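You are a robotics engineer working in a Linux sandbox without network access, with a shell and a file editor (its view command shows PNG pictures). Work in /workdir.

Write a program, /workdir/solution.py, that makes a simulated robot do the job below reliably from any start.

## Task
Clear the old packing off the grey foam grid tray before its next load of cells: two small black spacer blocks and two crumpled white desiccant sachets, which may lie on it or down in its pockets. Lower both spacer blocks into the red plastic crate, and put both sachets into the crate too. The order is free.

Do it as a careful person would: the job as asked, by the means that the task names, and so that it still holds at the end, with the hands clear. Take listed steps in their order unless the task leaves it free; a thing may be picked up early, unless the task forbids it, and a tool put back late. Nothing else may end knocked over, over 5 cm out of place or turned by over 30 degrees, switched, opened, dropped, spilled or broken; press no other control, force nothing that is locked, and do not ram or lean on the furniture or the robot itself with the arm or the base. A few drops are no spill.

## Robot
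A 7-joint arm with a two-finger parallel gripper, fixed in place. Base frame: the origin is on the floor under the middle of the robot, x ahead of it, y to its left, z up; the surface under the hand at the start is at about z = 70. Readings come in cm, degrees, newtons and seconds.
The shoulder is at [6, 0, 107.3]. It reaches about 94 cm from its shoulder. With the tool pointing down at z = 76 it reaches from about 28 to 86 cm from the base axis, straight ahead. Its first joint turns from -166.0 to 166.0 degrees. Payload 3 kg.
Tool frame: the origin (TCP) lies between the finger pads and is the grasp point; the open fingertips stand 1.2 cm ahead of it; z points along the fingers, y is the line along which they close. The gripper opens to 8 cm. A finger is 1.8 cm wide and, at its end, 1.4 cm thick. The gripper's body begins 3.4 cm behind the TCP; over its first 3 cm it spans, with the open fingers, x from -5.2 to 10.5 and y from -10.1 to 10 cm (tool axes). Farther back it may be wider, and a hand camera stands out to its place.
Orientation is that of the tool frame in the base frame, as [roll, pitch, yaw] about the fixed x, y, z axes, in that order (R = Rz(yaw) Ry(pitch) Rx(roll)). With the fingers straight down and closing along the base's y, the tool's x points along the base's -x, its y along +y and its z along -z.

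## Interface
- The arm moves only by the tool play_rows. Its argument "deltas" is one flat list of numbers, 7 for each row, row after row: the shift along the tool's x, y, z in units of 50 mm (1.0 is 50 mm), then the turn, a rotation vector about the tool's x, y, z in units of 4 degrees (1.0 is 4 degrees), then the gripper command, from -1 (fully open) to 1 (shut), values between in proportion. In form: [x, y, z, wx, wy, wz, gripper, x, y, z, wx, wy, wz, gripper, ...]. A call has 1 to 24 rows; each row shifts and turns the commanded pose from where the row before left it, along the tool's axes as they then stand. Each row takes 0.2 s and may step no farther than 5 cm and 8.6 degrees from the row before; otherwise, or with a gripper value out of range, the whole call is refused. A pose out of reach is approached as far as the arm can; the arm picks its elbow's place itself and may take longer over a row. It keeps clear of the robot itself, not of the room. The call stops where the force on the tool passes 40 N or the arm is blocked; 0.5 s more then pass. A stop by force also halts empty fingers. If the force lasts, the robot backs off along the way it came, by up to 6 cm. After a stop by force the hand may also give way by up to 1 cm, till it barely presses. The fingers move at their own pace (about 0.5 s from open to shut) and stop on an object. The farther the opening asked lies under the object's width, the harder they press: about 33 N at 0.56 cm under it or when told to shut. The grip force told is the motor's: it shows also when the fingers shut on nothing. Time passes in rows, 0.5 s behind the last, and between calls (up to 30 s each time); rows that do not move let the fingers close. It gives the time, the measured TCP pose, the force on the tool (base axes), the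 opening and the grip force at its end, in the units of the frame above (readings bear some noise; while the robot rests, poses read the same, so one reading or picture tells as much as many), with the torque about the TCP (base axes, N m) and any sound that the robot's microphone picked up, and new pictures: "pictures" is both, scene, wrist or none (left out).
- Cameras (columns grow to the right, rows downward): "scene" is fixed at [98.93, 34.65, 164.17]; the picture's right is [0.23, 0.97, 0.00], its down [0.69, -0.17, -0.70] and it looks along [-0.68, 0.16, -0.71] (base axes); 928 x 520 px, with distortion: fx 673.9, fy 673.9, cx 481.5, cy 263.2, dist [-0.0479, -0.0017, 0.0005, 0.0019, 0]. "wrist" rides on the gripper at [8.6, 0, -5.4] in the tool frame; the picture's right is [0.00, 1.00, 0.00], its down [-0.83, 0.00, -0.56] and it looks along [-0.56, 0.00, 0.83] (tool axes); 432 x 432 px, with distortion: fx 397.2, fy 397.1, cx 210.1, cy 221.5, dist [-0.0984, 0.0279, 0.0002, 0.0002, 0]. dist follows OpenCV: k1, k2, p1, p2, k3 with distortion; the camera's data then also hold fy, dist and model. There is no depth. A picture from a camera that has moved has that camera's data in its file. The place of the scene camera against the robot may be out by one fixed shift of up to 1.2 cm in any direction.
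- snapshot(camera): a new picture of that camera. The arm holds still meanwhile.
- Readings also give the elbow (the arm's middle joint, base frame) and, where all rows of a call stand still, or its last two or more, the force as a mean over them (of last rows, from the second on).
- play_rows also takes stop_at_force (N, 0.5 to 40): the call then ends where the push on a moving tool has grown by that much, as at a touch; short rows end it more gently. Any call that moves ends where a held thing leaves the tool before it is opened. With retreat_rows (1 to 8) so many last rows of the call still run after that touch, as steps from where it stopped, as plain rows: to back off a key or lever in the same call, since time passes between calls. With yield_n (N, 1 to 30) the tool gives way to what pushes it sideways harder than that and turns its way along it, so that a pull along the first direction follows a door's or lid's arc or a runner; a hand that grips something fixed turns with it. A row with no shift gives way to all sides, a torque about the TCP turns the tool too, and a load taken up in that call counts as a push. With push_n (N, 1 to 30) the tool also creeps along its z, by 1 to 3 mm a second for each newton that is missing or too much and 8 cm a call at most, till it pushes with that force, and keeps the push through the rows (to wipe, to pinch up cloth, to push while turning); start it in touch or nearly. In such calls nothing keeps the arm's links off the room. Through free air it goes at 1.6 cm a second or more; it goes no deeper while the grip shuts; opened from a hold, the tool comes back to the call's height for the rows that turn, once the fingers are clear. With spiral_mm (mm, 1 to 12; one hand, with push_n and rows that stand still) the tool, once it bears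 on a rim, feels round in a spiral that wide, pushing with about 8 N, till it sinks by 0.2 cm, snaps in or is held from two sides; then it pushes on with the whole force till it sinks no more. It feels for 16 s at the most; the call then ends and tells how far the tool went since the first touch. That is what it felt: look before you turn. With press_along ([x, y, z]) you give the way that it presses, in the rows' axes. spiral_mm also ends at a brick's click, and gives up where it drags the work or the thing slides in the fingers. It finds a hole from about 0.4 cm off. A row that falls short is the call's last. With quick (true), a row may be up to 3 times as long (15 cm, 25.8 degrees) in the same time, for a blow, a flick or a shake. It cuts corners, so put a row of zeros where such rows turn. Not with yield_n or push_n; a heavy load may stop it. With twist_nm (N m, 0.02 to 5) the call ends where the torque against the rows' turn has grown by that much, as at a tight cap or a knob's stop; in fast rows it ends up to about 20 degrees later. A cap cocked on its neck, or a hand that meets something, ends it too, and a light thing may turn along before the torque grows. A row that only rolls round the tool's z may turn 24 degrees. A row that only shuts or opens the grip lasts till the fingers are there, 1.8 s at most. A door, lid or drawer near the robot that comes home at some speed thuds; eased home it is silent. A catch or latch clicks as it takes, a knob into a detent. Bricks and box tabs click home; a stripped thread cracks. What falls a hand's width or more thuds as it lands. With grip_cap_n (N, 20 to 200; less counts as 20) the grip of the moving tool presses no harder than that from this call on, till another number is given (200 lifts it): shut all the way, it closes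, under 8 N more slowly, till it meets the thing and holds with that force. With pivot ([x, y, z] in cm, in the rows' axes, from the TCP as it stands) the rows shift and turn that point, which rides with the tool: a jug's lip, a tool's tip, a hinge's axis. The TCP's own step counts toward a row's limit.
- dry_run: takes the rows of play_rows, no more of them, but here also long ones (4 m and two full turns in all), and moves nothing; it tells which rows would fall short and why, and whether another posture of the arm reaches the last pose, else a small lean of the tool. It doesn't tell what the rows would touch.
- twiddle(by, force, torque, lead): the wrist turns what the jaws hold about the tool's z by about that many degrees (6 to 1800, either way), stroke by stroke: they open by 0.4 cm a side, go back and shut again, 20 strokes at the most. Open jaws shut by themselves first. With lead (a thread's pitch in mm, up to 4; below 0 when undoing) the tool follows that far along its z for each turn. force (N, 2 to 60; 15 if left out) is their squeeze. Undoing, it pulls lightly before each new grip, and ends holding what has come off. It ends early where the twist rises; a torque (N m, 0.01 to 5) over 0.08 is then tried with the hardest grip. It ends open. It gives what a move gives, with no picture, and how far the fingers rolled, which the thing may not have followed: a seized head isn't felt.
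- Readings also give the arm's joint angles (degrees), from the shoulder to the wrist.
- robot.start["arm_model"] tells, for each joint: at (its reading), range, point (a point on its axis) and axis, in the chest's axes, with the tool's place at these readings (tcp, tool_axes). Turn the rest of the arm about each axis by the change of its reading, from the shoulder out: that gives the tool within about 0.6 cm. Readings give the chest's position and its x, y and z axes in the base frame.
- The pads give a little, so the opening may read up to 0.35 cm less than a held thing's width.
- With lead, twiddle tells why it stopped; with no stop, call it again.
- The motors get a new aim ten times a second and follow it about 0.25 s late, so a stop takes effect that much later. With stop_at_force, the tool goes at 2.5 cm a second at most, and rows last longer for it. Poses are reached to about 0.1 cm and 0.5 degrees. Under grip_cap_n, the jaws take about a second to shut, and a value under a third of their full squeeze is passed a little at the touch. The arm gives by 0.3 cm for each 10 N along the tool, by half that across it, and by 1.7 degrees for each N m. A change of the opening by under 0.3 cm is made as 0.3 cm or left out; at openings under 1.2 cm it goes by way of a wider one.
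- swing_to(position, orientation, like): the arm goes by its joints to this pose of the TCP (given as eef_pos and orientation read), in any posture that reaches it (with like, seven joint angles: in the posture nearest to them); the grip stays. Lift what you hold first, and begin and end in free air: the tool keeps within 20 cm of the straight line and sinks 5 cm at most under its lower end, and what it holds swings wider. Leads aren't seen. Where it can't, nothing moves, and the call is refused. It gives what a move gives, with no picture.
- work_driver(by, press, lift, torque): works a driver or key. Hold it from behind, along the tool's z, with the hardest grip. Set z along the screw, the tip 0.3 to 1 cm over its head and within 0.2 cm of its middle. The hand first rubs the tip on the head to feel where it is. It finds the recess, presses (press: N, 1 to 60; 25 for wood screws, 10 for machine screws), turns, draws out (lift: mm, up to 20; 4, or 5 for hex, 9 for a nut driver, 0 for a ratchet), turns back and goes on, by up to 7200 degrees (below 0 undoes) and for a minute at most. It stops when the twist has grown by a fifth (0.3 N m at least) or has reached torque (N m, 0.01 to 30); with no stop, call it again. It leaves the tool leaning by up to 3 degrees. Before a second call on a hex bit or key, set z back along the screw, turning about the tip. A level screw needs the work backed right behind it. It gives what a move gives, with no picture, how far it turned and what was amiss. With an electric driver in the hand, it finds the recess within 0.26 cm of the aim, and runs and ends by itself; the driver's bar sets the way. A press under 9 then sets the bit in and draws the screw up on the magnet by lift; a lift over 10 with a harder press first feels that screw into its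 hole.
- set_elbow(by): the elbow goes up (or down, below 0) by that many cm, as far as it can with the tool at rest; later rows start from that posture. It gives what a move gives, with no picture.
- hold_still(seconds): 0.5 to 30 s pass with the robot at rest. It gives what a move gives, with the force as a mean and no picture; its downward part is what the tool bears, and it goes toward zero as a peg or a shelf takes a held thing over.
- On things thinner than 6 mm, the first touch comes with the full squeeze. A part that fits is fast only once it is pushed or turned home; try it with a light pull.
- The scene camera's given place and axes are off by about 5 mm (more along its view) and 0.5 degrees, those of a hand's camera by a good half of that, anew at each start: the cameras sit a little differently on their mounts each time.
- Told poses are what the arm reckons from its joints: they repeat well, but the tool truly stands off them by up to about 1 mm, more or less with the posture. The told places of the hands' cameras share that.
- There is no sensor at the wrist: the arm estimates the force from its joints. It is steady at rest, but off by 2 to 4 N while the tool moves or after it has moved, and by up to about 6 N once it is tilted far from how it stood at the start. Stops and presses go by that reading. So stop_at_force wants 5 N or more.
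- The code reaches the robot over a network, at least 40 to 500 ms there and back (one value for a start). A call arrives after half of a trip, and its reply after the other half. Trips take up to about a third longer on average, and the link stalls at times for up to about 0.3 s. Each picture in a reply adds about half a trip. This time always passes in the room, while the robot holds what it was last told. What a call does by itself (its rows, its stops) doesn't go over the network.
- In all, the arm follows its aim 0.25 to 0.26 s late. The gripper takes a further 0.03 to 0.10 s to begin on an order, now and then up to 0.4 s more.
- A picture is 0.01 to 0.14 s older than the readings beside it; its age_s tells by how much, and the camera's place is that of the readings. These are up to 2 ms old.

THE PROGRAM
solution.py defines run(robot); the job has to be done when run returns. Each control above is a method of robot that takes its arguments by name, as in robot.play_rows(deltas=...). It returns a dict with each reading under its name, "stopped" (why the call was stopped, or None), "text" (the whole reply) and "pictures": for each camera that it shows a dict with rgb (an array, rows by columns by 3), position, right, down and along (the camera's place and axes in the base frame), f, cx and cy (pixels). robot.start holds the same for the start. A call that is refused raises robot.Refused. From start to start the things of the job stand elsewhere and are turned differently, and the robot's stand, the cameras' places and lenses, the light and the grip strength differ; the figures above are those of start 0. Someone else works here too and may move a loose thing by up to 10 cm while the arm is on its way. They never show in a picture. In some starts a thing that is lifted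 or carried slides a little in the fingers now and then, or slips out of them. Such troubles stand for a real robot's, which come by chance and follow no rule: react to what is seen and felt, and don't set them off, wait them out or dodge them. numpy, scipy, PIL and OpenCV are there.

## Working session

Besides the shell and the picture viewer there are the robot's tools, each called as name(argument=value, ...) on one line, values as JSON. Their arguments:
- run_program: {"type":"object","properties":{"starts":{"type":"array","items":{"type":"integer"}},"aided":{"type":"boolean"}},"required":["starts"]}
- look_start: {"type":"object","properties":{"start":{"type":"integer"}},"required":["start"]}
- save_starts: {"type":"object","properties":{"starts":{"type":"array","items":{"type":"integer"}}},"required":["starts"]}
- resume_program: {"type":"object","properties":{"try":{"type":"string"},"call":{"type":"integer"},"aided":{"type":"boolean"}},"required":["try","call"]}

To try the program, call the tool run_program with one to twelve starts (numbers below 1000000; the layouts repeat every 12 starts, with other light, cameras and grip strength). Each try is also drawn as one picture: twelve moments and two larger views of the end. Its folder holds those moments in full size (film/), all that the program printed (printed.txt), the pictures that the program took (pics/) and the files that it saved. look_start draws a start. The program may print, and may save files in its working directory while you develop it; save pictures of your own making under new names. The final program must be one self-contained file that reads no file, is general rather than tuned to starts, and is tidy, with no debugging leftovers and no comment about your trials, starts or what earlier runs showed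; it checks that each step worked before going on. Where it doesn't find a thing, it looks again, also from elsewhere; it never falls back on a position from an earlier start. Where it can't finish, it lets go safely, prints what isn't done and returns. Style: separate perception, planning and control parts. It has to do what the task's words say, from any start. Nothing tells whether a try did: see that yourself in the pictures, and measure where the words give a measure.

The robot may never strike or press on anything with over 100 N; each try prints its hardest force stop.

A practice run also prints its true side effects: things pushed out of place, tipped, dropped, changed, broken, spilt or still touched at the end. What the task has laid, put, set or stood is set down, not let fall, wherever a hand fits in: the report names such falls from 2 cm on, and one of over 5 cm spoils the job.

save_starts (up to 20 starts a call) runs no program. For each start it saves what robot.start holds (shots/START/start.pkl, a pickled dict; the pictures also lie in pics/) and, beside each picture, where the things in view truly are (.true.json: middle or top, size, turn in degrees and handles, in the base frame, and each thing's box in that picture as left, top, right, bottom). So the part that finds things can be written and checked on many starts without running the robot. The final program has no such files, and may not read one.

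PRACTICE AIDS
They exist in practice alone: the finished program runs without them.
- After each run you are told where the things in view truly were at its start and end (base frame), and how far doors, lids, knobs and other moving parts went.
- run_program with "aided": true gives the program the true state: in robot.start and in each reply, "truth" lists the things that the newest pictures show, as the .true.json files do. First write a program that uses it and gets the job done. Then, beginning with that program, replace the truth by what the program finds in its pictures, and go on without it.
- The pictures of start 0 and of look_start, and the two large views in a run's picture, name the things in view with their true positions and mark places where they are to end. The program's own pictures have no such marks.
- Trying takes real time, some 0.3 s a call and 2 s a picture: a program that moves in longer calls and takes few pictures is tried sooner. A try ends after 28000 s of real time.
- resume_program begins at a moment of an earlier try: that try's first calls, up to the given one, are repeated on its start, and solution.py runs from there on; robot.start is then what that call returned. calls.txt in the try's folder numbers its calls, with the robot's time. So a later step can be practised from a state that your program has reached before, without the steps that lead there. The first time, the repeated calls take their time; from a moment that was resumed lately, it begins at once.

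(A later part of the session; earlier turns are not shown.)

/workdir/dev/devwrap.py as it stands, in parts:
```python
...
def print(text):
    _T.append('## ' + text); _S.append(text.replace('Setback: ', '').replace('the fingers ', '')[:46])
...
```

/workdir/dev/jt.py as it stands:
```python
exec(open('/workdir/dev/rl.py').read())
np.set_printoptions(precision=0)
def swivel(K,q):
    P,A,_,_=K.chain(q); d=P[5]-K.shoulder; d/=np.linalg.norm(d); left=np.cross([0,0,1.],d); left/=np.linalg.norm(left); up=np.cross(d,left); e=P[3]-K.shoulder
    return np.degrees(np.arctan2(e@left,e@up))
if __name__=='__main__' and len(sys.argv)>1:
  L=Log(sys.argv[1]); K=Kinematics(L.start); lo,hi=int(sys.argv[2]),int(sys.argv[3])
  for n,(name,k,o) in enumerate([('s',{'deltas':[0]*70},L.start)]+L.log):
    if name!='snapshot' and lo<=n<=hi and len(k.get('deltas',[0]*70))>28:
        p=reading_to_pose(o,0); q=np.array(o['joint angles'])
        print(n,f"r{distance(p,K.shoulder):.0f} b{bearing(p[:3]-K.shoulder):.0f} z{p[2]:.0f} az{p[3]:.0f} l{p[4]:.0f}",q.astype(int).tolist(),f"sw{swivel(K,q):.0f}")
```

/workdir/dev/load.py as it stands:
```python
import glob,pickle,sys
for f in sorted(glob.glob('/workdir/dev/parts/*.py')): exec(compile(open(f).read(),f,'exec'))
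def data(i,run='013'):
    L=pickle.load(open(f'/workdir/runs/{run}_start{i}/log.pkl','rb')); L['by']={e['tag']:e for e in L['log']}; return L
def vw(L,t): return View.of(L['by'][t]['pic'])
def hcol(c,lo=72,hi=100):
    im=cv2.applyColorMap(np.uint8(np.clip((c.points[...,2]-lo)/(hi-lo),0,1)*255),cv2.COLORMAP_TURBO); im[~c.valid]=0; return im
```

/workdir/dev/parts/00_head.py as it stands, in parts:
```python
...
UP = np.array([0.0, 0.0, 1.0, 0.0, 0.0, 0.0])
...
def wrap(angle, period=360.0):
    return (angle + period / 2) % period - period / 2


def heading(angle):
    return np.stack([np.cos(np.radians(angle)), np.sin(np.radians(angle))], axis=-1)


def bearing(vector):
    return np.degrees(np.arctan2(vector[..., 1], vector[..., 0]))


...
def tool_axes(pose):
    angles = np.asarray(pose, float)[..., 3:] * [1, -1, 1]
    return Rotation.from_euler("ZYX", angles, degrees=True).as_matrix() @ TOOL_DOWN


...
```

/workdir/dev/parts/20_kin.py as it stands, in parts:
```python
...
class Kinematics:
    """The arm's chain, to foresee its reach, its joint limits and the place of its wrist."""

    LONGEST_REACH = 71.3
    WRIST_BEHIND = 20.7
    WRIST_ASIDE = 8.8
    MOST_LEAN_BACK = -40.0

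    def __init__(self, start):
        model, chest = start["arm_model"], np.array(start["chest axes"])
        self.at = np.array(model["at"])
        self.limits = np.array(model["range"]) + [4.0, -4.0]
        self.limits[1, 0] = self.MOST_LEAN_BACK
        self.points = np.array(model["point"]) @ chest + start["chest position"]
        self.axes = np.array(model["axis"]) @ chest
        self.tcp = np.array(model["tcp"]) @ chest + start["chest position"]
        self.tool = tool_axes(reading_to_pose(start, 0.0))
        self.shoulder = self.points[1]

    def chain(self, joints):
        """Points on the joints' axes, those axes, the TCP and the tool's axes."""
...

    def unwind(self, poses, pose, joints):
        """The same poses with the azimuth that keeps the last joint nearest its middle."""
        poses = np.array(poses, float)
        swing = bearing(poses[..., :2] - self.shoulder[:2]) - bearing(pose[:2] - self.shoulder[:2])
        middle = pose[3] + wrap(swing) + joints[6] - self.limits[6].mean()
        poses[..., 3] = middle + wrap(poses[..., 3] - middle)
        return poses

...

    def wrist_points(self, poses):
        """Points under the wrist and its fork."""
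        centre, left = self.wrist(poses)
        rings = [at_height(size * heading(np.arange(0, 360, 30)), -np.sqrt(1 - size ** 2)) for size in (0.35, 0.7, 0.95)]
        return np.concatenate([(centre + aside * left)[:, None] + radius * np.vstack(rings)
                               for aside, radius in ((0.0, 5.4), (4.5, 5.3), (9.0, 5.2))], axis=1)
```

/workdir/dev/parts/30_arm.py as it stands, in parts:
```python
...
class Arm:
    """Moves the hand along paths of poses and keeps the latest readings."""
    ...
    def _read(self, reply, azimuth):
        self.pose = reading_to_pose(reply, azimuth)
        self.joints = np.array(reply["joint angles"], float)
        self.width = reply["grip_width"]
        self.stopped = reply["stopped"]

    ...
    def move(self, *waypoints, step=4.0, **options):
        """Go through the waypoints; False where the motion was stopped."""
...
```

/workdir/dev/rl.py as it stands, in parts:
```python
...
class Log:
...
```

```bash
cd /workdir; sed -i 's/bearing(p-K.shoulder)/bearing(p[:3]-K.shoulder)/' dev/jt.py; for a in "015_start6 0 44" "015_start1 0 35" "015_start11 0 54" "015_start2 0 59"; do echo $a; python dev/jt.py $a; done
```

```text
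015_start6 0 44
0 r36 b63 z122 az0 l0 [73, -36, -7, 131, -4, 84, 67] sw-8
1 r38 b45 z115 az49 l-24 [80, -18, -31, 121, -8, 99, 4] sw-12
5 r41 b49 z98 az49 l-24 [80, -3, -31, 133, -1, 74, 0] sw-2
7 r40 b55 z99 az-31 l-9 [73, -20, -22, 152, 2, 47, 82] sw-8
9 r39 b64 z98 az-26 l6 [72, -20, -7, 154, -11, 47, 100] sw-3
11 r38 b46 z98 az84 l-2 [85, -26, -40, 153, -23, 51, -19] sw-18
12 r38 b41 z98 az114 l-4 [87, -30, -46, 153, -31, 53, -48] sw-23
14 r55 b32 z124 az114 l-14 [91, -1, -53, 95, -15, 88, -75] sw-2
16 r54 b57 z124 az114 l-14 [99, 3, -38, 90, -9, 95, -54] sw3
18 r38 b83 z113 az159 l-24 [119, -27, -21, 134, -30, 86, -51] sw-13
22 r42 b10 z113 az114 l-24 [86, -45, -50, 134, -55, 92, -60] sw-45
26 r47 b5 z92 az45 l-25 [123, -26, -110, 125, -37, 74, -8] sw-25
30 r45 b7 z84 az45 l0 [114, -29, -115, 144, -52, 33, -1] sw-26
33 r44 b7 z77 az45 l-0 [128, -37, -131, 139, -65, 30, 7] sw-28
35 r44 b7 z101 az45 l-0 [76, -33, -66, 140, -35, 60, -11] sw-33
36 r67 b38 z101 az-45 l-0 [163, -57, -99, 89, -57, 82, 113] sw-59
38 r67 b38 z86 az-45 l-0 [163, -75, -103, 93, -76, 76, 118] sw-71
39 r67 b38 z84 az-45 l-0 [163, -77, -103, 93, -77, 75, 118] sw-72
40 r67 b38 z84 az-45 l-0 [163, -77, -103, 93, -77, 76, 118] sw-72
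41 r67 b38 z100 az-45 l-0 [162, -67, -92, 89, -67, 87, 116] sw-71
42 r66 b40 z101 az-43 l1 [163, -67, -90, 91, -68, 90, 117] sw-72
015_start1 0 35
0 r45 b57 z123 az0 l-0 [55, -19, 2, 115, 0, 84, 56] sw1
1 r38 b39 z115 az43 l-24 [53, -16, -12, 121, -3, 98, 0] sw-4
5 r41 b43 z98 az43 l-24 [52, -2, -9, 133, 0, 73, 0] sw-0
7 r39 b49 z99 az-37 l-10 [49, -19, -3, 152, 11, 48, 75] sw-1
9 r39 b58 z98 az-32 l6 [49, -21, 10, 154, -2, 46, 93] sw4
11 r39 b41 z98 az82 l-2 [63, -20, -22, 152, -11, 48, -31] sw-8
12 r39 b35 z98 az123 l-4 [65, -21, -29, 152, -19, 48, -72] sw-11
14 r58 b50 z124 az123 l-14 [71, 8, -19, 84, -10, 93, -70] sw3
16 r61 b27 z124 az123 l-14 [59, 10, -32, 84, -8, 85, -94] sw7
18 r38 b76 z113 az138 l-24 [87, -22, -1, 132, -19, 85, -47] sw-1
22 r47 b16 z113 az138 l-24 [65, -27, -37, 134, -43, 66, -90] sw-20
26 r48 b6 z92 az-135 l-24 [88, -50, -95, 145, -70, 31, -178] sw-50
30 r50 b4 z84 az72 l-4 [124, -34, -121, 131, -52, 42, -31] sw-29
31 r50 b5 z84 az45 l-0 [125, -32, -124, 133, -46, 37, -7] sw-26
34 r50 b5 z77 az45 l0 [134, -40, -135, 129, -58, 32, 0] sw-28
015_start11 0 54
0 r41 b-18 z119 az0 l-0 [-14, -27, -2, 127, -1, 79, -16] sw-1
1 r38 b-3 z115 az1 l-24 [-9, -16, 6, 121, 0, 98, -5] sw2
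5 r41 b2 z98 az2 l-25 [-7, -2, 9, 132, 0, 74, 0] sw0
7 r40 b8 z99 az-79 l-9 [-10, -19, 15, 152, 19, 49, 69] sw6
9 r39 b16 z98 az-74 l6 [-9, -23, 28, 154, 7, 46, 85] sw12
11 r39 b-1 z98 az40 l-2 [3, -19, -3, 152, -3, 47, -38] sw-1
12 r39 b-7 z98 az82 l-4 [5, -19, -11, 153, -11, 46, -79] sw-4
14 r57 b-16 z124 az82 l-14 [2, 1, -13, 93, -14, 84, -91] sw0
16 r56 b9 z124 az82 l-14 [14, 3, -1, 89, -13, 92, -68] sw0
18 r36 b36 z113 az142 l-24 [34, -38, 10, 148, -18, 67, -91] sw9
22 r39 b-31 z113 az127 l-24 [7, -50, -29, 153, -43, 59, -124] sw-31
26 r45 b-41 z92 az180 l-24 [34, -47, -92, 151, -66, 28, -183] sw-47
30 r47 b-43 z84 az180 l-0 [60, -42, -108, 138, -63, 45, -179] sw-40
33 r47 b-42 z77 az-179 l0 [70, -49, -122, 134, -74, 42, -174] sw-42
35 r47 b-42 z101 az-180 l-0 [38, -41, -75, 135, -45, 65, -189] sw-43
36 r58 b6 z101 az-180 l-0 [117, -30, -103, 114, -33, 62, -151] sw-31
38 r58 b6 z85 az-180 l-0 [132, -42, -123, 117, -48, 47, -142] sw-34
39 r58 b6 z83 az-180 l-0 [133, -44, -125, 116, -51, 46, -141] sw-35
40 r58 b6 z83 az180 l-0 [133, -44, -125, 116, -51, 46, -140] sw-35
41 r58 b6 z100 az180 l-0 [119, -30, -105, 114, -34, 60, -150] sw-31
42 r59 b9 z114 az180 l-29 [84, -22, -69, 124, -42, 41, -141] sw-24
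46 r39 b18 z92 az180 l-15 [67, -24, -58, 162, -57, 27, -119] sw-21
50 r36 b16 z83 az180 l0 [111, -11, -103, 161, -34, 19, -139] sw-11
53 r36 b16 z77 az-180 l-0 [135, -28, -134, 153, -73, 20, -111] sw-21
015_start2 0 59
0 r50 b18 z120 az0 l-0 [16, -11, 1, 112, 0, 79, 17] sw0
1 r45 b47 z115 az50 l-24 [31, -3, 15, 108, 0, 99, -3] sw1
5 r50 b50 z98 az50 l-29 [33, 15, 17, 110, -3, 84, 3] sw-5
7 r47 b55 z99 az-30 l-9 [33, -7, 19, 139, 15, 49, 72] sw2
9 r37 b50 z98 az50 l6 [43, -27, 7, 161, 4, 39, -3] sw3
11 r46 b43 z98 az130 l-4 [49, -6, -5, 140, -6, 47, -81] sw-1
13 r68 b36 z124 az130 l-14 [44, 26, -5, 58, -11, 94, -92] sw3
15 r73 b57 z124 az175 l-14 [57, 37, 6, 42, -16, 94, -115] sw-4
17 r44 b25 z113 az175 l-24 [41, -31, -11, 146, -27, 47, -129] sw-8
21 r48 b76 z113 az175 l-25 [56, -15, 25, 128, -19, 65, -86] sw8
25 r50 b68 z92 az-134 l-24 [50, 2, 13, 147, -48, 10, -115] sw-1
29 r50 b65 z85 az-135 l0 [44, 16, 19, 137, -11, 28, -151] sw-5
32 r50 b65 z77 az-135 l-0 [50, 27, 11, 134, -18, 18, -146] sw-6
34 r50 b65 z99 az-135 l-0 [40, -2, 24, 134, 1, 48, -160] sw1
37 r52 b66 z113 az-135 l-24 [41, -20, 24, 137, 0, 38, -157] sw10
41 r51 b69 z92 az-135 l-25 [27, 4, 36, 145, -53, 12, -110] sw-3
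45 r51 b66 z84 az-135 l-0 [21, 22, 41, 134, -29, 31, -138] sw-15
48 r51 b66 z77 az-135 l-0 [30, 33, 30, 130, -41, 24, -129] sw-17
50 r51 b66 z88 az-135 l-0 [15, 17, 49, 134, -22, 35, -143] sw-13
53 r54 b71 z113 az-135 l-24 [18, -22, 51, 132, 10, 40, -160] sw20
57 r50 b68 z92 az-105 l-25 [31, 2, 39, 152, 20, 1, -204] sw-1
```

```bash
cd /workdir; python - <<'E'
import re
p='dev/parts/20_kin.py'; s=open(p).read()
a=s.index('    def unwind('); b=s.index('    def wrist_points(')
s=s[:a]+'''    def unwind(self, poses):
        """The same poses with the azimuth that keeps the last joint nearest its middle."""
        poses = np.array(poses, float)
        middle = bearing(poses[..., :2] - self.shoulder[:2]) - self.limits[6].mean()
        poses[..., 3] = middle + wrap(poses[..., 3] - middle)
        return poses

    def posture(self, pose):
        """The joint angles for a pose with the elbow up, or None where they are out of range."""
        toward, tool = float(bearing(pose[:2] - self.shoulder[:2])), tool_axes(pose)
        joints = np.array([toward, 10.0, 0.0, 100.0, 0.0, 70.0, toward - pose[3]])
        for _ in range(30):
            points, axes, tcp, turn = self.chain(joints)
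            error = np.r_[pose[:3] - tcp, 30.0 * Rotation.from_matrix(tool @ turn.T).as_rotvec()]
            if np.linalg.norm(error) < 0.1:
                return joints if np.all((self.limits[:, 0] < joints) & (joints < self.limits[:, 1])) else None
            jacobian = np.vstack([np.cross(axes, tcp - points).T, 30.0 * axes.T]) * (np.arange(7) != 2)
            step = np.degrees(jacobian.T @ np.linalg.solve(jacobian @ jacobian.T + 4.0 * np.eye(6), error))
            joints = joints + step * min(1.0, 25.0 / np.abs(step).max())
        return None

'''+s[b:]
s=s.replace("    MOST_LEAN_BACK = -40.0\n","").replace("        self.limits[1, 0] = self.MOST_LEAN_BACK\n","").replace("[4.0, -4.0]","[6.0, -6.0]")
open(p,'w').write(s)
E
cat dev/parts/00_head.py dev/parts/20_kin.py dev/parts/30_arm.py > solution.py
cat >> solution.py <<'E'
def run(robot):
    np.set_printoptions(precision=1,suppress=True,linewidth=200)
    K=Kinematics(robot.start); arm=Arm(robot); t=0
    def P(r,b,z,az,l): return K.unwind(np.r_[K.shoulder[:2]+r*heading(b),z,az,l,0])
    for p in [P(38,83,108,159,-24),P(42,10,105,114,-24),P(47,5,105,-135,-24),P(45,7,105,-80,0),P(76,40,105,-45,0),P(32,-40,105,180,-24),P(32,70,105,0,10),P(60,70,105,-80,10),P(60,70,105,260,10)]:
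        q=K.posture(p)
        if q is None: print('none',p); continue
        try:
            o=robot.swing_to(position=p[:3].tolist(),orientation=Rotation.from_matrix(tool_axes(p)).as_euler('xyz',degrees=True).tolist(),like=q.tolist())
        except robot.Refused as e: print('refused',e); continue
        arm._read(o,p[3]); print(f"dt {o['t']-t:.1f}",arm.pose-p,q,arm.joints-q,o['stopped']); t=o['t']
        arm.move(p+UP*0.5); print('   ',arm.pose-p,arm.joints-q)
    print(o['text'])
E
python -m py_compile solution.py
```

```text
(no output)
```

run_program(starts=[6], aided=true)

```text
start 6: the program ran to its end; ended at 32 s after 12 calls; force stops 0; side effects: none; picture: runs/016_start6/film.png
truly, at the start (base frame, cm): spacer block middle [20.6, 34.8, 75.7], turned 45.0 degrees; reject crate top [49.0, 49.0, 81.3], turned 135.0 degrees; spacer block middle [50.1, 5.3, 75.7], turned 45.0 degrees; desiccant sachet middle [34.3, 11.9, 82.2], turned 45.0 degrees; desiccant sachet middle [6.0, 39.9, 82.9], turned 45.0 degrees
truly, at the end (base frame, cm): spacer block middle [20.6, 34.8, 75.7], turned 45.0 degrees; reject crate top [49.0, 49.0, 81.3], turned 135.0 degrees; spacer block middle [50.1, 5.3, 75.7], turned 45.0 degrees; desiccant sachet middle [34.3, 11.9, 82.2], turned 45.0 degrees; desiccant sachet middle [6.0, 39.9, 82.9], turned 45.0 degrees; reject crate middle [49.0, 49.0, 88.6], turned 135.0 degrees; battery cell middle [8.8, 81.9, 84.7], turned 45.0 degrees; battery cell middle [0.0, 73.1, 84.7], turned 45.0 degrees; foam grid tray middle [51.5, 65.6, 75.0], turned 45.0 degrees; battery cell middle [17.6, 90.7, 84.7], turned 45.0 degrees; battery cell middle [-8.8, 64.3, 84.7], turned 45.0 degrees
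dt 3.8 [-0.   0.   0.   0.3  0.1 -0. ] [ 93.2 -24.4   0.  142.3 -22.7  73.7 -57.2] [-1.   0.   0.9 -0.1  0.3 -0.1 -0.5] None
    [ 0.  -0.   0.5 -0.3  0.1  0. ] [-1.1 -0.1  1.1 -0.6  0.6  0.7 -0.3]
dt 3.9 [ 0.   0.  -0.   0.3  0.1  0.3] [ 18.2 -21.8   0.  146.5 -29.2  56.2 -79.1] [ 0.1  0.4 -0.1 -0.3  0.2  0.3 -0.4] None
    [-0.   0.   0.5 -0.4 -0.  -0.3] [ 0.1 -0.3  0.  -0.4  0.4  0.7 -0.1]
none [ 52.8   4.1 105.  225.  -24.    0. ]
dt 5.8 [ 0.  -0.  -0.  -0.2 -0.  -0.3] [  7.  -15.3   0.  138.7   0.   56.6  87. ] [-2.1  0.1  2.  -0.2  0.7  0.3 -0.3] None
    [ 0.  -0.   0.5  0.4 -0.2  0.2] [-2.  -0.5  1.8 -0.3  0.8  0.6 -1. ]
dt 4.2 [ 0.   0.  -0.   0.  -0.  -0.2] [40.  43.9  0.  56.3  0.  79.8 85. ] [-0.6  0.7  1.1 -1.2 -0.8  0.7  0.3] None
    [ 0.  -0.   0.5  0.   0.1  0.3] [-0.6 -0.   1.  -0.7 -0.8  0.4  0.4]
none [ 30.5 -20.6 105.  180.  -24.    0. ]
dt 4.8 [-0.   0.   0.  -0.2  0.2  0.2] [ 74.7 -43.1   0.  161.3 -11.2  59.6  80.2] [-2.9 -0.2  2.9  0.2  2.2 -0.6 -1.5] None
    [-0.   0.   0.5  0.3 -0.3  0. ] [-2.7 -0.3  2.5 -0.5  2.5  0.5 -2.4]
none [ 26.5  56.4 105.  280.   10.    0. ]
dt 8.2 [-0.   0.   0.  -0.2  0.   0.1] [  70.5   15.8    0.    98.9   -1.7   75.1 -188.9] [-3.5  0.1  4.  -0.1 -1.1  0.1  0.9] None
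    [ 0.  -0.1  0.5  0.3 -0.   0.1] [-3.7 -0.3  4.1 -0.3 -1.2  0.7  0.5]
t: 30.7
eef_pos: [26.51, 56.42, 105.0]
orientation: [179.9, 10.0, 79.8]
contact_force: [-1.8, -2.1, 1.6]
moment: [0.23, -0.31, -0.04]
grip_width: 8.0
gripper_force: 0.0
joint angles: [67.0, 15.9, 4.0, 98.8, -2.8, 75.2, -188.0]
elbow: [11.9, 15.52, 135.41]
chest position: [-0.01, 0.01, 107.31]
chest axes: [[1.0, 0.0, 0.0], [0.0, 1.0, 0.0], [0.0, 0.0, 1.0]]
```

```bash
cd /workdir; grep -v '^> search\|still_shown\|^< search' runs/015_start0/trace.txt | cut -c1-260 | sed -n 18,110p
```

```text
   21 t50.0 n24  [11.76, 63.33, 112.89] [-144.  -24.] w8.0 F[1.0, -1.9, -0.7] 
   22 t50.8 n1  [11.76, 63.33, 112.88] [-144.  -24.] w8.0 F[1.4, -1.8, -0.3] 
   24 t51.9 n2  [15.11, 58.69, 112.91] [-144.  -24.] w8.0 F[1.1, -0.5, -0.7] 
< take_in = None [Block([19.2 61. ],45,(3.5, 7.0, 2.7),74.4,0.72),Sachet([ 5.1 65.7],129,top 86.3),Block([48.8 31.3],45,(3.5, 7.0, 2.7),74.4,0.70),Sachet([33.3 37.5],142,top 85.0)] clutter 0
> pick_up(Block([19.2 61. ],45,(3.5, 7.0, 2.7),74.4,0.72))
   26 t57.5 n10  [17.05, 61.68, 92.22] [-135.  -24.] w8.0 F[0.4, -2.2, 0.2] 
   28 t58.6 n2  [20.0, 58.82, 92.23] [-135.  -25.] w8.0 F[-0.4, 0.0, -0.7] 
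< take_in = None [Block([19.  60.9],45,(3.5, 7.0, 2.7),74.4,0.77),Sachet([ 5.1 65.7],129,top 86.3),Block([48.8 31.3],45,(3.5, 7.0, 2.7),74.4,0.70),Sachet([33.3 37.5],142,top 85.0)] clutter 0
< grasp = Plan([ 19.   60.9  76.8 225.    0.    0. ],8.0,z 92.2) 
   30 t63.2 n7  [18.95, 60.87, 86.27] [-135.    0.] w8.0 F[0.8, -0.2, -1.2] 
   31 t64.4 n3  [18.97, 60.88, 82.26] [-135.   -0.] w8.0 F[-0.7, -2.9, -0.3] 
   33 t69.0 n19 {'stop_at_force': 7} [19.0, 60.9, 76.74] [-135.    0.] w8.0 F[1.5, 0.0, 2.5] 
   34 t70.6 n4  [18.99, 60.89, 76.71] [-135.    0.] w6.96 F[1.4, -0.3, 2.0] 
> set_down()
< set_down = Plan([ 47.6  65.4  83.6 224.8   0.    0. ],8.0,z 101.2) 
   35 t72.7 n7  [19.02, 60.82, 101.22] [-135.    0.] w6.96 F[0.2, -2.0, -2.2] 
   36 t75.4 n10  [47.49, 65.43, 101.19] [-135.   -0.] w6.96 F[-0.6, -1.4, -0.9] 
> crate_has_moved()
< crate_has_moved = False 
   38 t77.1 n11  [47.64, 65.39, 95.01] [-135.    0.] w0.0 F[0.6, -0.6, -1.0] stopped in row 5: the held thing left the tool; the commanded pose is 
   39 t78.3 n3  [47.67, 65.38, 95.04] [-135.    0.] w0.0 F[0.3, -0.3, -1.8] 
   40 t79.6 n3  [47.55, 65.39, 100.08] [-135.    0.] w0.0 F[-1.2, 1.1, -1.3] 
   41 t81.2 n3  [47.57, 65.38, 100.1] [-135.    0.] w8.0 F[-1.2, 1.6, -1.5] 
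> arrived_in_crate(block,[47.7 65.4])
   42 t83.4 n8  [46.07, 67.64, 114.29] [-135.  -29.] w8.0 F[0.6, -2.0, -1.4] 
   44 t84.6 n2  [49.93, 63.71, 114.33] [-135.  -29.] w8.0 F[1.8, -1.7, -2.6] 
< take_in = None [Block([47.4 65.5],46,(3.5, 7.0, 2.7),81.3,0.65),Sachet([ 5.1 65.7],129,top 86.3),Block([48.8 31.3],45,(3.5, 7.0, 2.7),74.4,0.70),Sachet([33.3 37.5],142,top 85.0)] clutter 0
< arrived_in_crate = True 
! set_down: a block slipped out of the fingers
> pick_up(Block([48.8 31.3],45,(3.5, 7.0, 2.7),74.4,0.70))
   46 t92.2 n19  [46.58, 31.96, 92.34] [-135.  -24.] w8.0 F[1.8, -2.0, -2.1] 
   48 t93.4 n2  [49.45, 29.11, 92.28] [-135.  -24.] w8.0 F[0.5, 0.6, -1.9] 
< take_in = None [Block([48.5 31.2],45,(3.5, 7.0, 2.7),74.4,0.75),Block([47.4 65.5],46,(3.5, 7.0, 2.7),81.3,0.65),Sachet([ 5.1 65.7],129,top 86.3),Sachet([33.3 37.5],142,top 85.0)] clutter 0
< grasp = None 
> rake(Block([48.5 31.2],45,(3.5, 7.0, 2.7),74.4,0.75))
< rake = [None,None] 
< rake = False 
! pick_up: no room to grasp a block
> pick_up(Sachet([33.3 37.5],142,top 85.0))
   50 t101.1 n12  [37.29, 44.28, 98.38] [-135.    6.] w8.0 F[0.5, -0.4, -2.4] 
   52 t102.5 n2  [40.15, 41.41, 98.4] [-135.    5.] w8.0 F[-0.6, 0.6, -3.3] 
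< take_in = None [Sachet([33.7 38.4],127,top 85.3),Block([48.5 31.2],45,(3.5, 7.0, 2.7),74.4,0.75),Block([47.4 65.5],46,(3.5, 7.0, 2.7),81.3,0.65),Sachet([ 5.1 65.7],129,top 86.3)] clutter 0
< grasp = Plan([ 34.2  38.8  81.3 127.3   0.    0. ],8.0,z 98.4) 
   54 t109.1 n21  [34.19, 38.74, 95.13] [127.   0.] w8.0 F[1.9, -0.4, -2.6] 
   55 t110.6 n4  [34.08, 38.76, 87.31] [127.  -0.] w8.0 F[1.7, 0.4, 0.5] 
< print_match = 0.38 
   57 t113.6 n13 {'stop_at_force': 12} [34.16, 38.94, 83.5] [127.  -0.] w8.0 F[0.0, -0.9, 0.2] stopped in row 11: the force on the tool changed by as much as was ask
! pick_up: the fingers did not get round a sachet
   58 t114.8 n3  [34.18, 38.78, 88.72] [127.  -0.] w8.0 F[-0.5, -0.2, -1.0] 
> pick_up(Sachet([33.7 38.4],127,top 85.3))
   59 t117.0 n8  [34.36, 40.68, 100.42] [135. -24.] w8.0 F[-0.6, 0.9, -1.4] 
   61 t118.2 n2  [31.5, 37.76, 100.41] [135. -24.] w8.0 F[1.8, 0.9, -0.7] 
< take_in = None [Sachet([33.2 37.7],136,top 85.8),Block([48.5 31.2],45,(3.5, 7.0, 2.7),74.4,0.75),Block([47.4 65.5],46,(3.5, 7.0, 2.7),81.3,0.65),Sachet([ 5.1 65.7],129,top 86.3)] clutter 0
< grasp = Plan([ 33.3  37.7  81.8 -44.    0.    0. ],8.0,z 100.4) 
   63 t125.3 n24  [32.93, 37.7, 89.34] [-17.  -4.] w8.0 F[-1.2, -1.4, 0.4] 
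   64 t126.9 n5  [33.18, 37.7, 89.35] [-44.   0.] w8.0 F[-0.8, -1.3, 0.4] 
   65 t127.7 n1  [33.18, 37.73, 87.79] [-44.  -0.] w8.0 F[1.8, -2.0, 0.6] 
   66 t130.9 n13 {'stop_at_force': 12} [33.39, 37.81, 81.92] [-44.   0.] w8.0 F[0.7, -1.7, 0.0] 
   67 t134.9 n12  [33.44, 37.75, 81.91] [-44.  -0.] w4.49 F[-1.1, -1.2, 1.2] 
> set_down()
< set_down = Plan([ 42.8  73.5  86.1 224.8 -12.    0. ],8.0,z 103.6) 
   68 t136.9 n6  [33.33, 37.85, 103.5] [-44.  -0.] w4.49 F[-0.5, -1.1, -3.0] 
   69 t142.3 n24  [38.61, 51.84, 103.58] [66. -5.] w4.49 F[0.0, -1.9, -2.2] 
   70 t147.7 n24  [42.12, 67.46, 103.65] [-179.  -10.] w4.49 F[1.2, -0.2, -0.6] 
   71 t150.3 n10  [42.93, 73.45, 103.55] [-136.  -12.] w4.49 F[0.6, -1.8, -1.6] 
> crate_has_moved()
< crate_has_moved = False 
   73 t153.1 n10  [42.69, 73.51, 89.57] [-135.  -12.] w4.49 F[0.9, -2.8, 0.5] 
   74 t156.7 n17 {'stop_at_force': 6} [42.86, 73.49, 86.0] [-135.  -12.] w4.49 F[0.6, -0.4, -1.1] stopped in row 15: the force on the tool changed by as much as was ask
   75 t158.9 n6  [42.83, 73.47, 85.98] [-135.  -12.] w8.0 F[0.9, -0.6, -2.2] 
   76 t160.7 n6  [42.86, 73.42, 100.11] [-135.  -12.] w8.0 F[0.9, -1.2, -0.9] 
> arrived_in_crate(sachet,[42.8 73.5])
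   77 t163.0 n8  [39.93, 74.44, 114.3] [-135.  -29.] w8.0 F[2.1, -0.9, -2.8] 
   79 t164.2 n2  [43.76, 70.6, 114.26] [-135.  -29.] w8.0 F[2.2, 0.4, -2.0] 
< take_in = None [Block([47.4 65.5],45,(3.5, 7.0, 2.7),81.3,0.78),Sachet([43.6 74.2],46,top 89.5),Block([48.5 31.2],45,(3.5, 7.0, 2.7),74.4,0.75),Sachet([ 5.1 65.7],129,top 86.3)] clutter 0
< arrived_in_crate = True 
> pick_up(Sachet([ 5.1 65.7],129,top 86.3))
   81 t172.1 n20  [5.85, 67.96, 101.46] [136. -25.] w8.0 F[2.7, 0.9, 0.0] 
   83 t173.5 n2  [3.03, 64.95, 101.48] [136. -24.] w8.0 F[0.7, 1.1, -0.8] 
< take_in = None [Sachet([ 4.7 66.1],125,top 87.8),Block([47.4 65.5],45,(3.5, 7.0, 2.7),81.3,0.78),Sachet([43.6 74.2],46,top 89.5),Block([48.5 31.2],45,(3.5, 7.0, 2.7),74.4,0.75)] clutter 0
< grasp = Plan([  4.6  66.1  83.8 125.2   0.    0. ],8.0,z 101.5) 
   85 t177.2 n8  [4.65, 66.09, 90.58] [125.  -0.] w8.0 F[2.0, -1.1, -1.7] 
   86 t178.0 n1  [4.45, 66.13, 89.88] [125.  -0.] w8.0 F[1.9, -0.7, -0.3] 
< print_match = 0.42 
   88 t181.3 n13 {'stop_at_force': 12} [4.57, 65.97, 83.75] [125.  -0.] w8.0 F[2.9, 0.6, -0.7] 
   89 t185.5 n12  [4.59, 66.03, 83.92] [125.  -0.] w3.71 F[2.4, -2.0, 3.3] 
> set_down()
< set_down = Plan([ 52.5  70.2  89.2 224.8 -24.    0. ],8.0,z 106.4) 
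   90 t187.3 n6  [4.72, 66.05, 106.3] [125.  -0.] w3.7 F[-0.5, -1.0, -2.8] 
   91 t192.9 n21  [52.37, 70.42, 106.24] [-135.  -24.] w3.58 F[1.1, 0.0, -1.5] 
> crate_has_moved()
< crate_has_moved = False 
   93 t195.9 n10  [52.49, 70.13, 92.64] [-135.  -24.] w3.58 F[2.5, -1.7, -0.9] 
```

View /workdir/runs/015_start0/film.png

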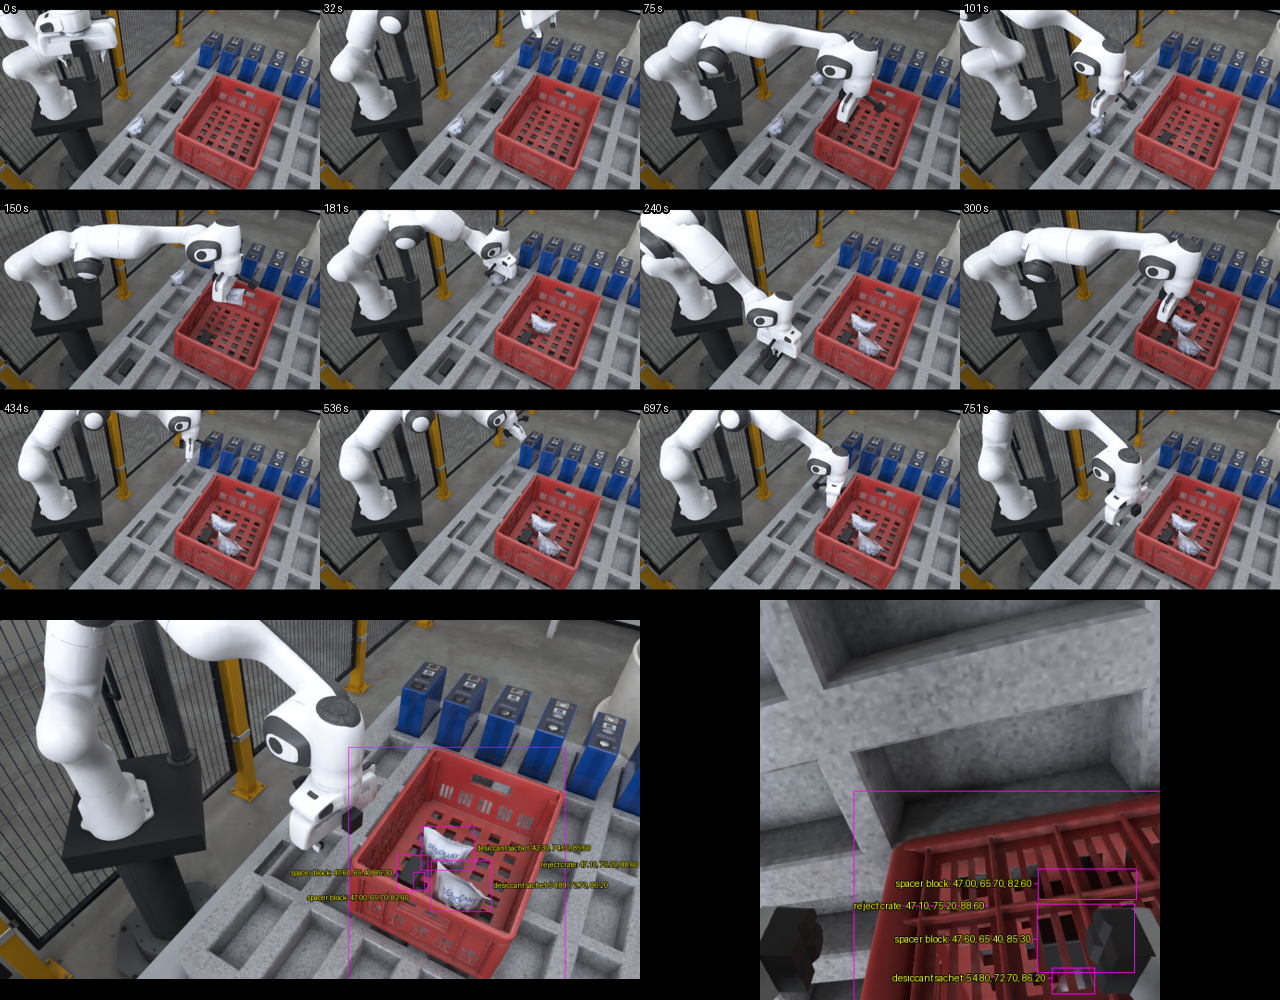

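```bash
cd /workdir; grep -v '^> search\|still_shown\|^< search' runs/015_start0/trace.txt | sed -n 111,400p | grep -v '^   ' | sed -E 's/\(3.5, 7.0, 2.7\),//g; s/take_in = None//' | cut -c1-230 | head -42; for r in 2 7; do echo == $r; grep -v '^> search\|still_shown\|^< search\|take_in' runs/015_start$r/trace.txt | awk '/< grasp/{f=1} f' | cut -c1-140 | head -48; done
```

```text
> arrived_in_crate(sachet,[52.5 70.2])
<  [Block([47.5 65.5],46,81.3,0.67),Sachet([43.8 74.3],50,top 89.1),Sachet([55.1 72.8],49,top 90.8),Block([48.5 31.2],45,74.4,0.75)] clutter 5
< arrived_in_crate = True 
> pick_up(Block([48.5 31.2],45,74.4,0.75))
<  [Block([48.4 31.4],45,74.4,0.77),Block([47.5 65.5],46,81.3,0.67),Sachet([43.8 74.3],50,top 89.1),Sachet([55.1 72.8],49,top 90.8)] clutter 5
< grasp = Plan([ 48.4  31.4  76.8 225.    0.    0. ],8.0,z 92.3) 
! pick_up: a block was moved
> pick_up(Block([48.4 31.4],45,74.4,0.77))
<  [Block([46.7 33.8],43,74.4,0.70),Block([47.5 65.5],46,81.3,0.67),Sachet([43.8 74.3],50,top 89.1),Sachet([55.1 72.8],49,top 90.8)] clutter 5
< grasp = None 
> rake(Block([46.7 33.8],43,74.4,0.70))
< rake = [Plan([ 44.3  36.3  78.6 136.5 -18.    0. ],0.0,z 92.3),[ 2.1 -2.   0.   0.   0.   0. ]] 
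< rake = True 
> pick_up(Block([46.7 33.8],43,74.4,0.70))
<  [Block([47.5 65.5],46,81.3,0.67),Sachet([43.8 74.3],50,top 89.1),Sachet([55.1 72.8],49,top 90.8)] clutter 10
! pick_up: a block is not where it was seen
<  [Block([48.9 31.7],44,74.4,0.64),Sachet([58.7 21.1],-135,top 81.3),Block([47.5 65.5],46,81.3,0.67),Sachet([43.8 74.3],50,top 89.1),Sachet([55.1 72.8],49,top 90.8)] clutter 5
> pick_up(Sachet([58.7 21.1],-135,top 81.3))
<  [Block([52.5 26.6],134,74.4,0.61),Block([48.9 31.7],44,74.4,0.64),Block([47.5 65.5],46,81.3,0.67),Sachet([43.8 74.3],50,top 89.1),Sachet([55.1 72.8],49,top 90.8)] clutter 18
! pick_up: a sachet is not where it was seen
> pick_up(Block([52.5 26.6],134,74.4,0.61))
<  [Block([48.7 31.9],44,74.4,0.79),Block([47.5 65.5],46,81.3,0.67),Sachet([43.8 74.3],50,top 89.1),Sachet([55.1 72.8],49,top 90.8)] clutter 18
< grasp = Plan([48.7 31.9 76.8 43.8  0.   0. ],8.0,z 92.4) 
> set_down()
< set_down = Plan([ 47.4  65.2  86.4 224.8   3.    0. ],8.0,z 101.3) 
> crate_has_moved()
< crate_has_moved = False 
> arrived_in_crate(block,[47.4 65.2])
<  [Sachet([43.5 74.2],47,top 88.8),Sachet([55.  72.9],51,top 90.9)] clutter 21
<  [Sachet([43.5 74.2],46,top 89.1),Sachet([55.2 73. ],46,top 90.2)] clutter 21
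< arrived_in_crate = False 
<  [Sachet([43.5 74.2],46,top 89.1),Sachet([55.2 73. ],46,top 90.2)] clutter 14
<  [Sachet([43.5 74.2],46,top 89.1),Sachet([55.2 73. ],46,top 90.2)] clutter 14
<  [Sachet([43.5 74.2],46,top 89.1),Sachet([55.2 73. ],46,top 90.2)] clutter 14
<  [Sachet([43.5 74.2],46,top 89.1),Sachet([55.2 73. ],46,top 90.2)] clutter 14
<  [Sachet([43.5 74.2],46,top 89.1),Sachet([55.2 73. ],46,top 90.2)] clutter 4
<  [Sachet([43.5 74.2],46,top 89.1),Sachet([55.2 73. ],46,top 90.2)] clutter 63
<  [Sachet([43.5 74.2],46,top 89.1),Sachet([55.2 73. ],46,top 90.2)] clutter 64
<  [Sachet([55.2 73. ],46,top 90.2)] clutter 64
<  [Sachet([55.2 73. ],46,top 90.2)] clutter 64
<  [Sachet([-15.3  86.3],135,top 80.7),Sachet([55.2 73. ],46,top 90.2)] clutter 58
> pick_up(Sachet([-15.3  86.3],135,top 80.7))
== 2
< grasp = Plan([ 27.1  45.3  76.7 225.    0.    0. ],8.0,z 92.2) 
   29 t66.0 n7  [27.06, 45.31, 84.68] [-135.    0.] w8.01 F[-0.4, -1.1, -1.4] 
   30 t67.1 n2  [27.08, 45.34, 82.1] [-135.    0.] w8.01 F[1.3, 0.0, 0.0] 
   32 t72.0 n19 {'stop_at_force': 7} [27.14, 45.33, 76.86] [-135.   -0.] w8.01 F[0.6, 0.8, -1.3] 
   33 t73.7 n4  [27.14, 45.33, 76.86] [-135.   -0.] w6.95 F[0.5, 0.4, -0.9] 
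> set_down()
< set_down = Plan([ 46.1  59.4  83.8 225.    0.    0. ],8.0,z 101.4) 
   34 t75.9 n7  [27.1, 45.27, 99.05] [-135.   -0.] w0.0 F[-0.3, 0.3, -1.6] stopped in row 7: the held thing left the tool; the commanded pos
   35 t77.2 n3  [27.09, 45.29, 99.03] [-135.   -0.] w0.0 F[-0.5, 0.3, -1.6] 
   36 t78.9 n3  [27.09, 45.29, 99.04] [-135.   -0.] w7.97 F[-0.5, 0.4, -1.7] 
! set_down: a block slipped out of the fingers
   37 t81.2 n8  [27.17, 47.09, 113.0] [-135.  -24.] w7.97 F[-0.6, 0.4, -1.0] 
   39 t82.5 n2  [31.2, 43.12, 112.98] [-135.  -24.] w7.97 F[-0.9, 1.9, -0.1] 
> pick_up(Block([26.7 46.5],53,(3.5, 7.0, 2.7),74.3,0.71))
   41 t88.2 n10  [24.54, 47.06, 92.15] [-135.  -25.] w7.97 F[1.9, 1.9, -1.9] 
   43 t89.6 n2  [27.46, 44.16, 92.11] [-135.  -24.] w7.97 F[-0.7, 2.4, -2.4] 
< grasp = Plan([ 26.7  46.5  76.7 225.    0.    0. ],8.0,z 92.1) 
   45 t93.7 n7  [26.7, 46.48, 84.49] [-135.   -0.] w7.97 F[-0.1, 0.3, -0.6] 
   46 t94.7 n2  [26.73, 46.45, 82.07] [-135.   -0.] w7.97 F[0.4, 1.4, -0.5] 
   48 t99.3 n18 {'stop_at_force': 7} [26.78, 46.5, 76.75] [-135.   -0.] w7.97 F[1.3, 1.0, -1.3] 
   49 t101.1 n4  [26.79, 46.49, 76.75] [-135.    0.] w7.21 F[1.3, -0.2, -1.2] 
> set_down()
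< set_down = Plan([ 46.1  59.4  83.7 225.    0.    0. ],8.0,z 101.3) 
   50 t102.7 n7  [26.82, 46.49, 88.45] [-135.   -0.] w0.0 F[-0.2, 1.7, -1.5] stopped in row 4: the held thing left the tool; the commanded p
   51 t104.0 n3  [26.77, 46.51, 88.44] [-135.    0.] w0.0 F[-0.5, 1.2, -1.5] 
   52 t105.7 n3  [26.77, 46.51, 88.44] [-135.    0.] w8.01 F[-0.5, 1.1, -1.4] 
! set_down: a block slipped out of the fingers
   53 t108.9 n12  [23.15, 51.12, 113.0] [-135.  -24.] w8.01 F[0.3, 3.1, -0.3] 
   55 t110.3 n2  [27.27, 47.09, 112.95] [-135.  -24.] w8.01 F[-0.7, 2.0, -1.8] 
> pick_up(Block([26.6 46.5],46,(3.5, 7.0, 2.7),74.3,0.73))
   57 t116.1 n10  [24.28, 46.03, 92.19] [-105.  -25.] w8.01 F[1.5, 1.3, -0.7] 
   59 t117.4 n2  [28.19, 44.98, 92.25] [-105.  -25.] w8.01 F[1.2, -0.1, -2.2] 
< grasp = None 
> rake(Block([26.6 46.6],46,(3.5, 7.0, 2.7),74.3,0.81))
< rake = [None,None] 
< rake = False 
! pick_up: no room to grasp a block
> pick_up(Block([56.6 16. ],45,(3.5, 7.0, 2.7),74.3,0.74))
! pick_up: no close look at a block
> pick_up(Block([56.6 16. ],45,(3.5, 7.0, 2.7),74.3,0.74))
! pick_up: no close look at a block
> pick_up(Sachet([13.3 50.3],124,top 86.6))
! pick_up: no close look at a sachet
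> pick_up(Sachet([13.3 50.3],124,top 86.6))
! pick_up: no close look at a sachet
> pick_up(Sachet([41.  22.1],124,top 86.4))
! pick_up: no close look at a sachet
> pick_up(Sachet([41.  22.1],124,top 86.4))
== 7
< grasp = Plan([66.3 14.2 76.8 45.   0.   0. ],8.0,z 92.3) 
   29 t65.8 n23  [66.37, 14.27, 84.69] [45. -0.] w7.99 F[-0.4, -0.3, -0.2] 
   30 t66.9 n2  [66.32, 14.11, 82.11] [45.  0.] w7.99 F[0.5, 1.6, 1.0] 
   32 t71.4 n18 {'stop_at_force': 7} [66.37, 14.14, 76.82] [45. -0.] w7.99 F[-0.6, 0.3, -0.4] 
   33 t73.1 n4  [66.38, 14.13, 76.78] [45. -0.] w6.96 F[-0.7, -0.4, -0.9] 
> set_down()
< set_down = Plan([ 55.5  58.   83.7 224.9   0.    0. ],8.0,z 101.3) 
   34 t74.5 n7  [66.28, 14.19, 88.41] [45. -0.] w0.0 F[0.7, 0.1, 0.6] stopped in row 4: the held thing left the tool; the commanded pose is 
   35 t75.8 n3  [66.31, 14.16, 88.45] [45. -0.] w0.0 F[0.9, 0.3, -0.1] 
   36 t77.4 n3  [66.31, 14.16, 88.45] [45. -0.] w7.99 F[0.9, 0.2, -0.1] 
! set_down: a block slipped out of the fingers
   37 t80.3 n11  [68.77, 12.83, 113.0] [ 45. -24.] w7.99 F[-0.4, 0.5, 0.7] 
   39 t81.6 n2  [64.77, 16.81, 112.95] [ 45. -24.] w7.99 F[-0.9, 1.0, -1.2] 
> pick_up(Block([66.9 14.3],44,(3.5, 7.0, 2.7),74.4,0.68))
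   41 t89.0 n18  [67.64, 16.53, 92.29] [135. -25.] w7.99 F[1.5, 1.4, -0.7] 
   43 t90.5 n2  [64.64, 13.65, 92.23] [135. -25.] w7.99 F[0.1, 0.0, 0.9] 
< grasp = Plan([67.  14.2 76.8 45.   0.   0. ],8.0,z 92.2) 
   45 t97.6 n17  [67.02, 14.25, 83.94] [45.  0.] w7.99 F[0.4, 1.4, 0.7] 
   46 t98.5 n1  [67.1, 14.13, 82.22] [45.  0.] w7.99 F[-0.6, 0.0, -0.7] 
   47 t102.9 n19 {'stop_at_force': 7} [66.89, 14.32, 76.67] [45. -0.] w7.99 F[-2.0, 1.0, 2.1] 
   48 t104.6 n4  [66.87, 14.34, 76.68] [45. -0.] w6.96 F[-0.4, -0.1, 0.0] 
> set_down()
< set_down = Plan([ 55.5  58.   83.6 224.9   0.    0. ],8.0,z 101.2) 
   49 t106.1 n7  [66.91, 14.29, 88.38] [45. -0.] w0.0 F[-0.3, 0.1, -1.9] stopped in row 4: the held thing left the tool; the commanded pose 
   50 t107.3 n3  [66.91, 14.29, 88.38] [45. -0.] w0.0 F[-0.4, 0.1, -1.9] 
   51 t109.0 n3  [66.91, 14.29, 88.38] [45. -0.] w7.99 F[-0.4, 0.1, -1.8] 
! set_down: a block slipped out of the fingers
   52 t112.0 n11  [68.86, 12.77, 113.09] [ 45. -24.] w7.99 F[-0.1, 0.7, -0.1] 
   54 t113.3 n2  [64.77, 16.78, 113.1] [ 45. -24.] w7.99 F[-0.9, 0.6, -0.7] 
> pick_up(Block([36.7 43.8],45,(3.5, 7.0, 2.7),74.4,0.76))
   56 t122.2 n24  [38.83, 43.19, 92.32] [ 45. -24.] w7.99 F[-1.2, 0.8, -0.1] 
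   58 t123.5 n2  [35.98, 46.1, 92.33] [ 45. -24.] w7.99 F[-0.1, 0.4, -0.6] 
< grasp = Plan([ 37.1  44.3  76.8 225.    0.    0. ],8.0,z 92.3) 
   60 t131.4 n24  [36.86, 44.61, 85.08] [-162.   -4.] w7.99 F[-0.2, 1.2, 1.0] 
   61 t133.0 n5  [37.09, 44.36, 85.08] [-135.    0.] w7.99 F[0.1, 1.5, -0.7] 
   62 t134.1 n2  [37.08, 44.34, 82.23] [-135.    0.] w7.99 F[0.0, 0.9, -0.3] 
   64 t138.8 n19 {'stop_at_force': 7} [37.12, 44.26, 76.77] [-135.    0.] w7.99 F[0.2, 1.4, -0.1] 
   65 t140.5 n4  [37.11, 44.27, 76.75] [-135.    0.] w6.96 F[0.1, 1.2, -0.2] 
> set_down()
< set_down = Plan([ 55.5  58.   83.7 224.9   0.    0. ],8.0,z 101.3) 
   66 t142.6 n7  [37.13, 44.15, 101.28] [-135.    0.] w6.96 F[0.2, 1.4, -1.1] 
   67 t144.8 n8  [55.41, 58.06, 101.23] [-135.   -0.] w6.96 F[1.3, 2.0, -1.4] 
> crate_has_moved()
< crate_has_moved = False 
   69 t148.0 n11  [55.47, 58.04, 85.33] [-135.   -0.] w6.96 F[0.0, 0.7, -0.6] 
   70 t150.5 n11 {'stop_at_force': 6} [55.49, 58.0, 84.03] [-135.    0.] w6.96 F[-0.1, 0.3, -2.1] stopped in row 9: the force on the tool ch
   71 t152.6 n6  [55.51, 58.01, 84.06] [-135.    0.] w7.96 F[-0.1, 0.3, -1.4] 
   72 t154.6 n7  [55.47, 58.02, 100.01] [-135.    0.] w7.96 F[-0.2, 0.7, -2.0] 
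```

```bash
cd /workdir; ls runs/015_start2; cat runs/015_start2/printed.txt; sed -n 30,40p runs/015_start2/calls.txt | cut -c1-250; grep -l "left the tool" runs/*/printed.txt runs/*/trace.txt runs/*/calls.txt 2>/dev/null; python - <<'E'
exec(open('/workdir/dev/rl.py').read())
for r,n in (('015_start7',34),('015_start2',50)):
    L=Log(r); print(L.log[n-1][2]['text'][:900])
E
```

```text
calls.txt
film
film.png
log.pkl
pics
printed.txt
solution.py
trace.txt
Setback: a block slipped out of the fingers
Setback: a block slipped out of the fingers
Setback: no room to grasp a block
Setback: no close look at a block
Setback: no close look at a block
Setback: no close look at a sachet
Setback: no close look at a sachet
Setback: no close look at a sachet
Setback: no close look at a sachet
Setback: no close look at a block
Setback: no close look at a block
Setback: no close look at a block
Setback: no close look at a sachet
Setback: no close look at a sachet
Setback: no close look at a sachet
Setback: no close look at a sachet
Setback: no close look at a block
Setback: no close look at a block
Setback: no close look at a block
Setback: no close look at a block
Setback: no close look at a sachet
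Setback: no close look at a sachet
Setback: no close look at a sachet
Setback: no close look at a sachet
Setback: no close look at a block
Setback: no close look at a block
Setback: no close look at a sachet
Setback: no close look at a sachet
Not done: 2 block(s) not seen in the crate.
Not done: 2 sachet(s) not seen in the crate.
30 67.1 s play_rows
31 67.2 s snapshot
32 72.0 s play_rows
33 73.7 s play_rows
34 75.9 s play_rows
35 77.2 s play_rows
36 78.9 s play_rows
37 81.2 s play_rows
38 81.4 s snapshot
39 82.5 s play_rows
40 82.7 s snapshot
runs/003_start0/printed.txt
runs/003_start1/printed.txt
runs/003_start11/printed.txt
runs/006_start10/printed.txt
runs/007_start10/printed.txt
runs/015_start0/trace.txt
runs/015_start2/trace.txt
runs/015_start7/trace.txt
t: 74.5
eef_pos: [66.28, 14.19, 88.41]
orientation: [179.8, -0.3, -134.9]
contact_force: [0.7, 0.1, 0.6]
moment: [-0.02, 0.06, 0.04]
grip_width: 0.0
gripper_force: 21.7
joint angles: [69.2, 50.4, -64.3, 107.8, 53.7, 59.5, -63.9]
elbow: [22.4, 22.31, 124.7]
joints allow a turn about the tool's z of: [190.0, -170.0]
chest position: [0.0, 0.02, 107.28]
chest axes: [[1.0, 0.0, 0.0], [0.0, 1.0, 0.0], [0.0, 0.0, 1.0]]
stopped in row 4: the held thing left the tool; the commanded pose is now the measured one
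t: 102.7
eef_pos: [26.82, 46.49, 88.45]
orientation: [180.0, 0.0, 45.1]
contact_force: [-0.2, 1.7, -1.5]
moment: [-0.16, -0.11, 0.03]
grip_width: 0.0
gripper_force: 31.6
joint angles: [15.5, 17.3, 49.0, 134.8, -22.7, 35.8, -143.2]
elbow: [18.4, 9.89, 135.9]
joints allow a turn about the tool's z of: [280.0, -90.0]
chest position: [0.02, -0.0, 107.3]
chest axes: [[1.0, 0.0, -0.0001], [0.0, 1.0, 0.0], [0.0001, 0.0, 1.0]]
stopped in row 4: the held thing left the tool; the commanded pose is now the measured one
```

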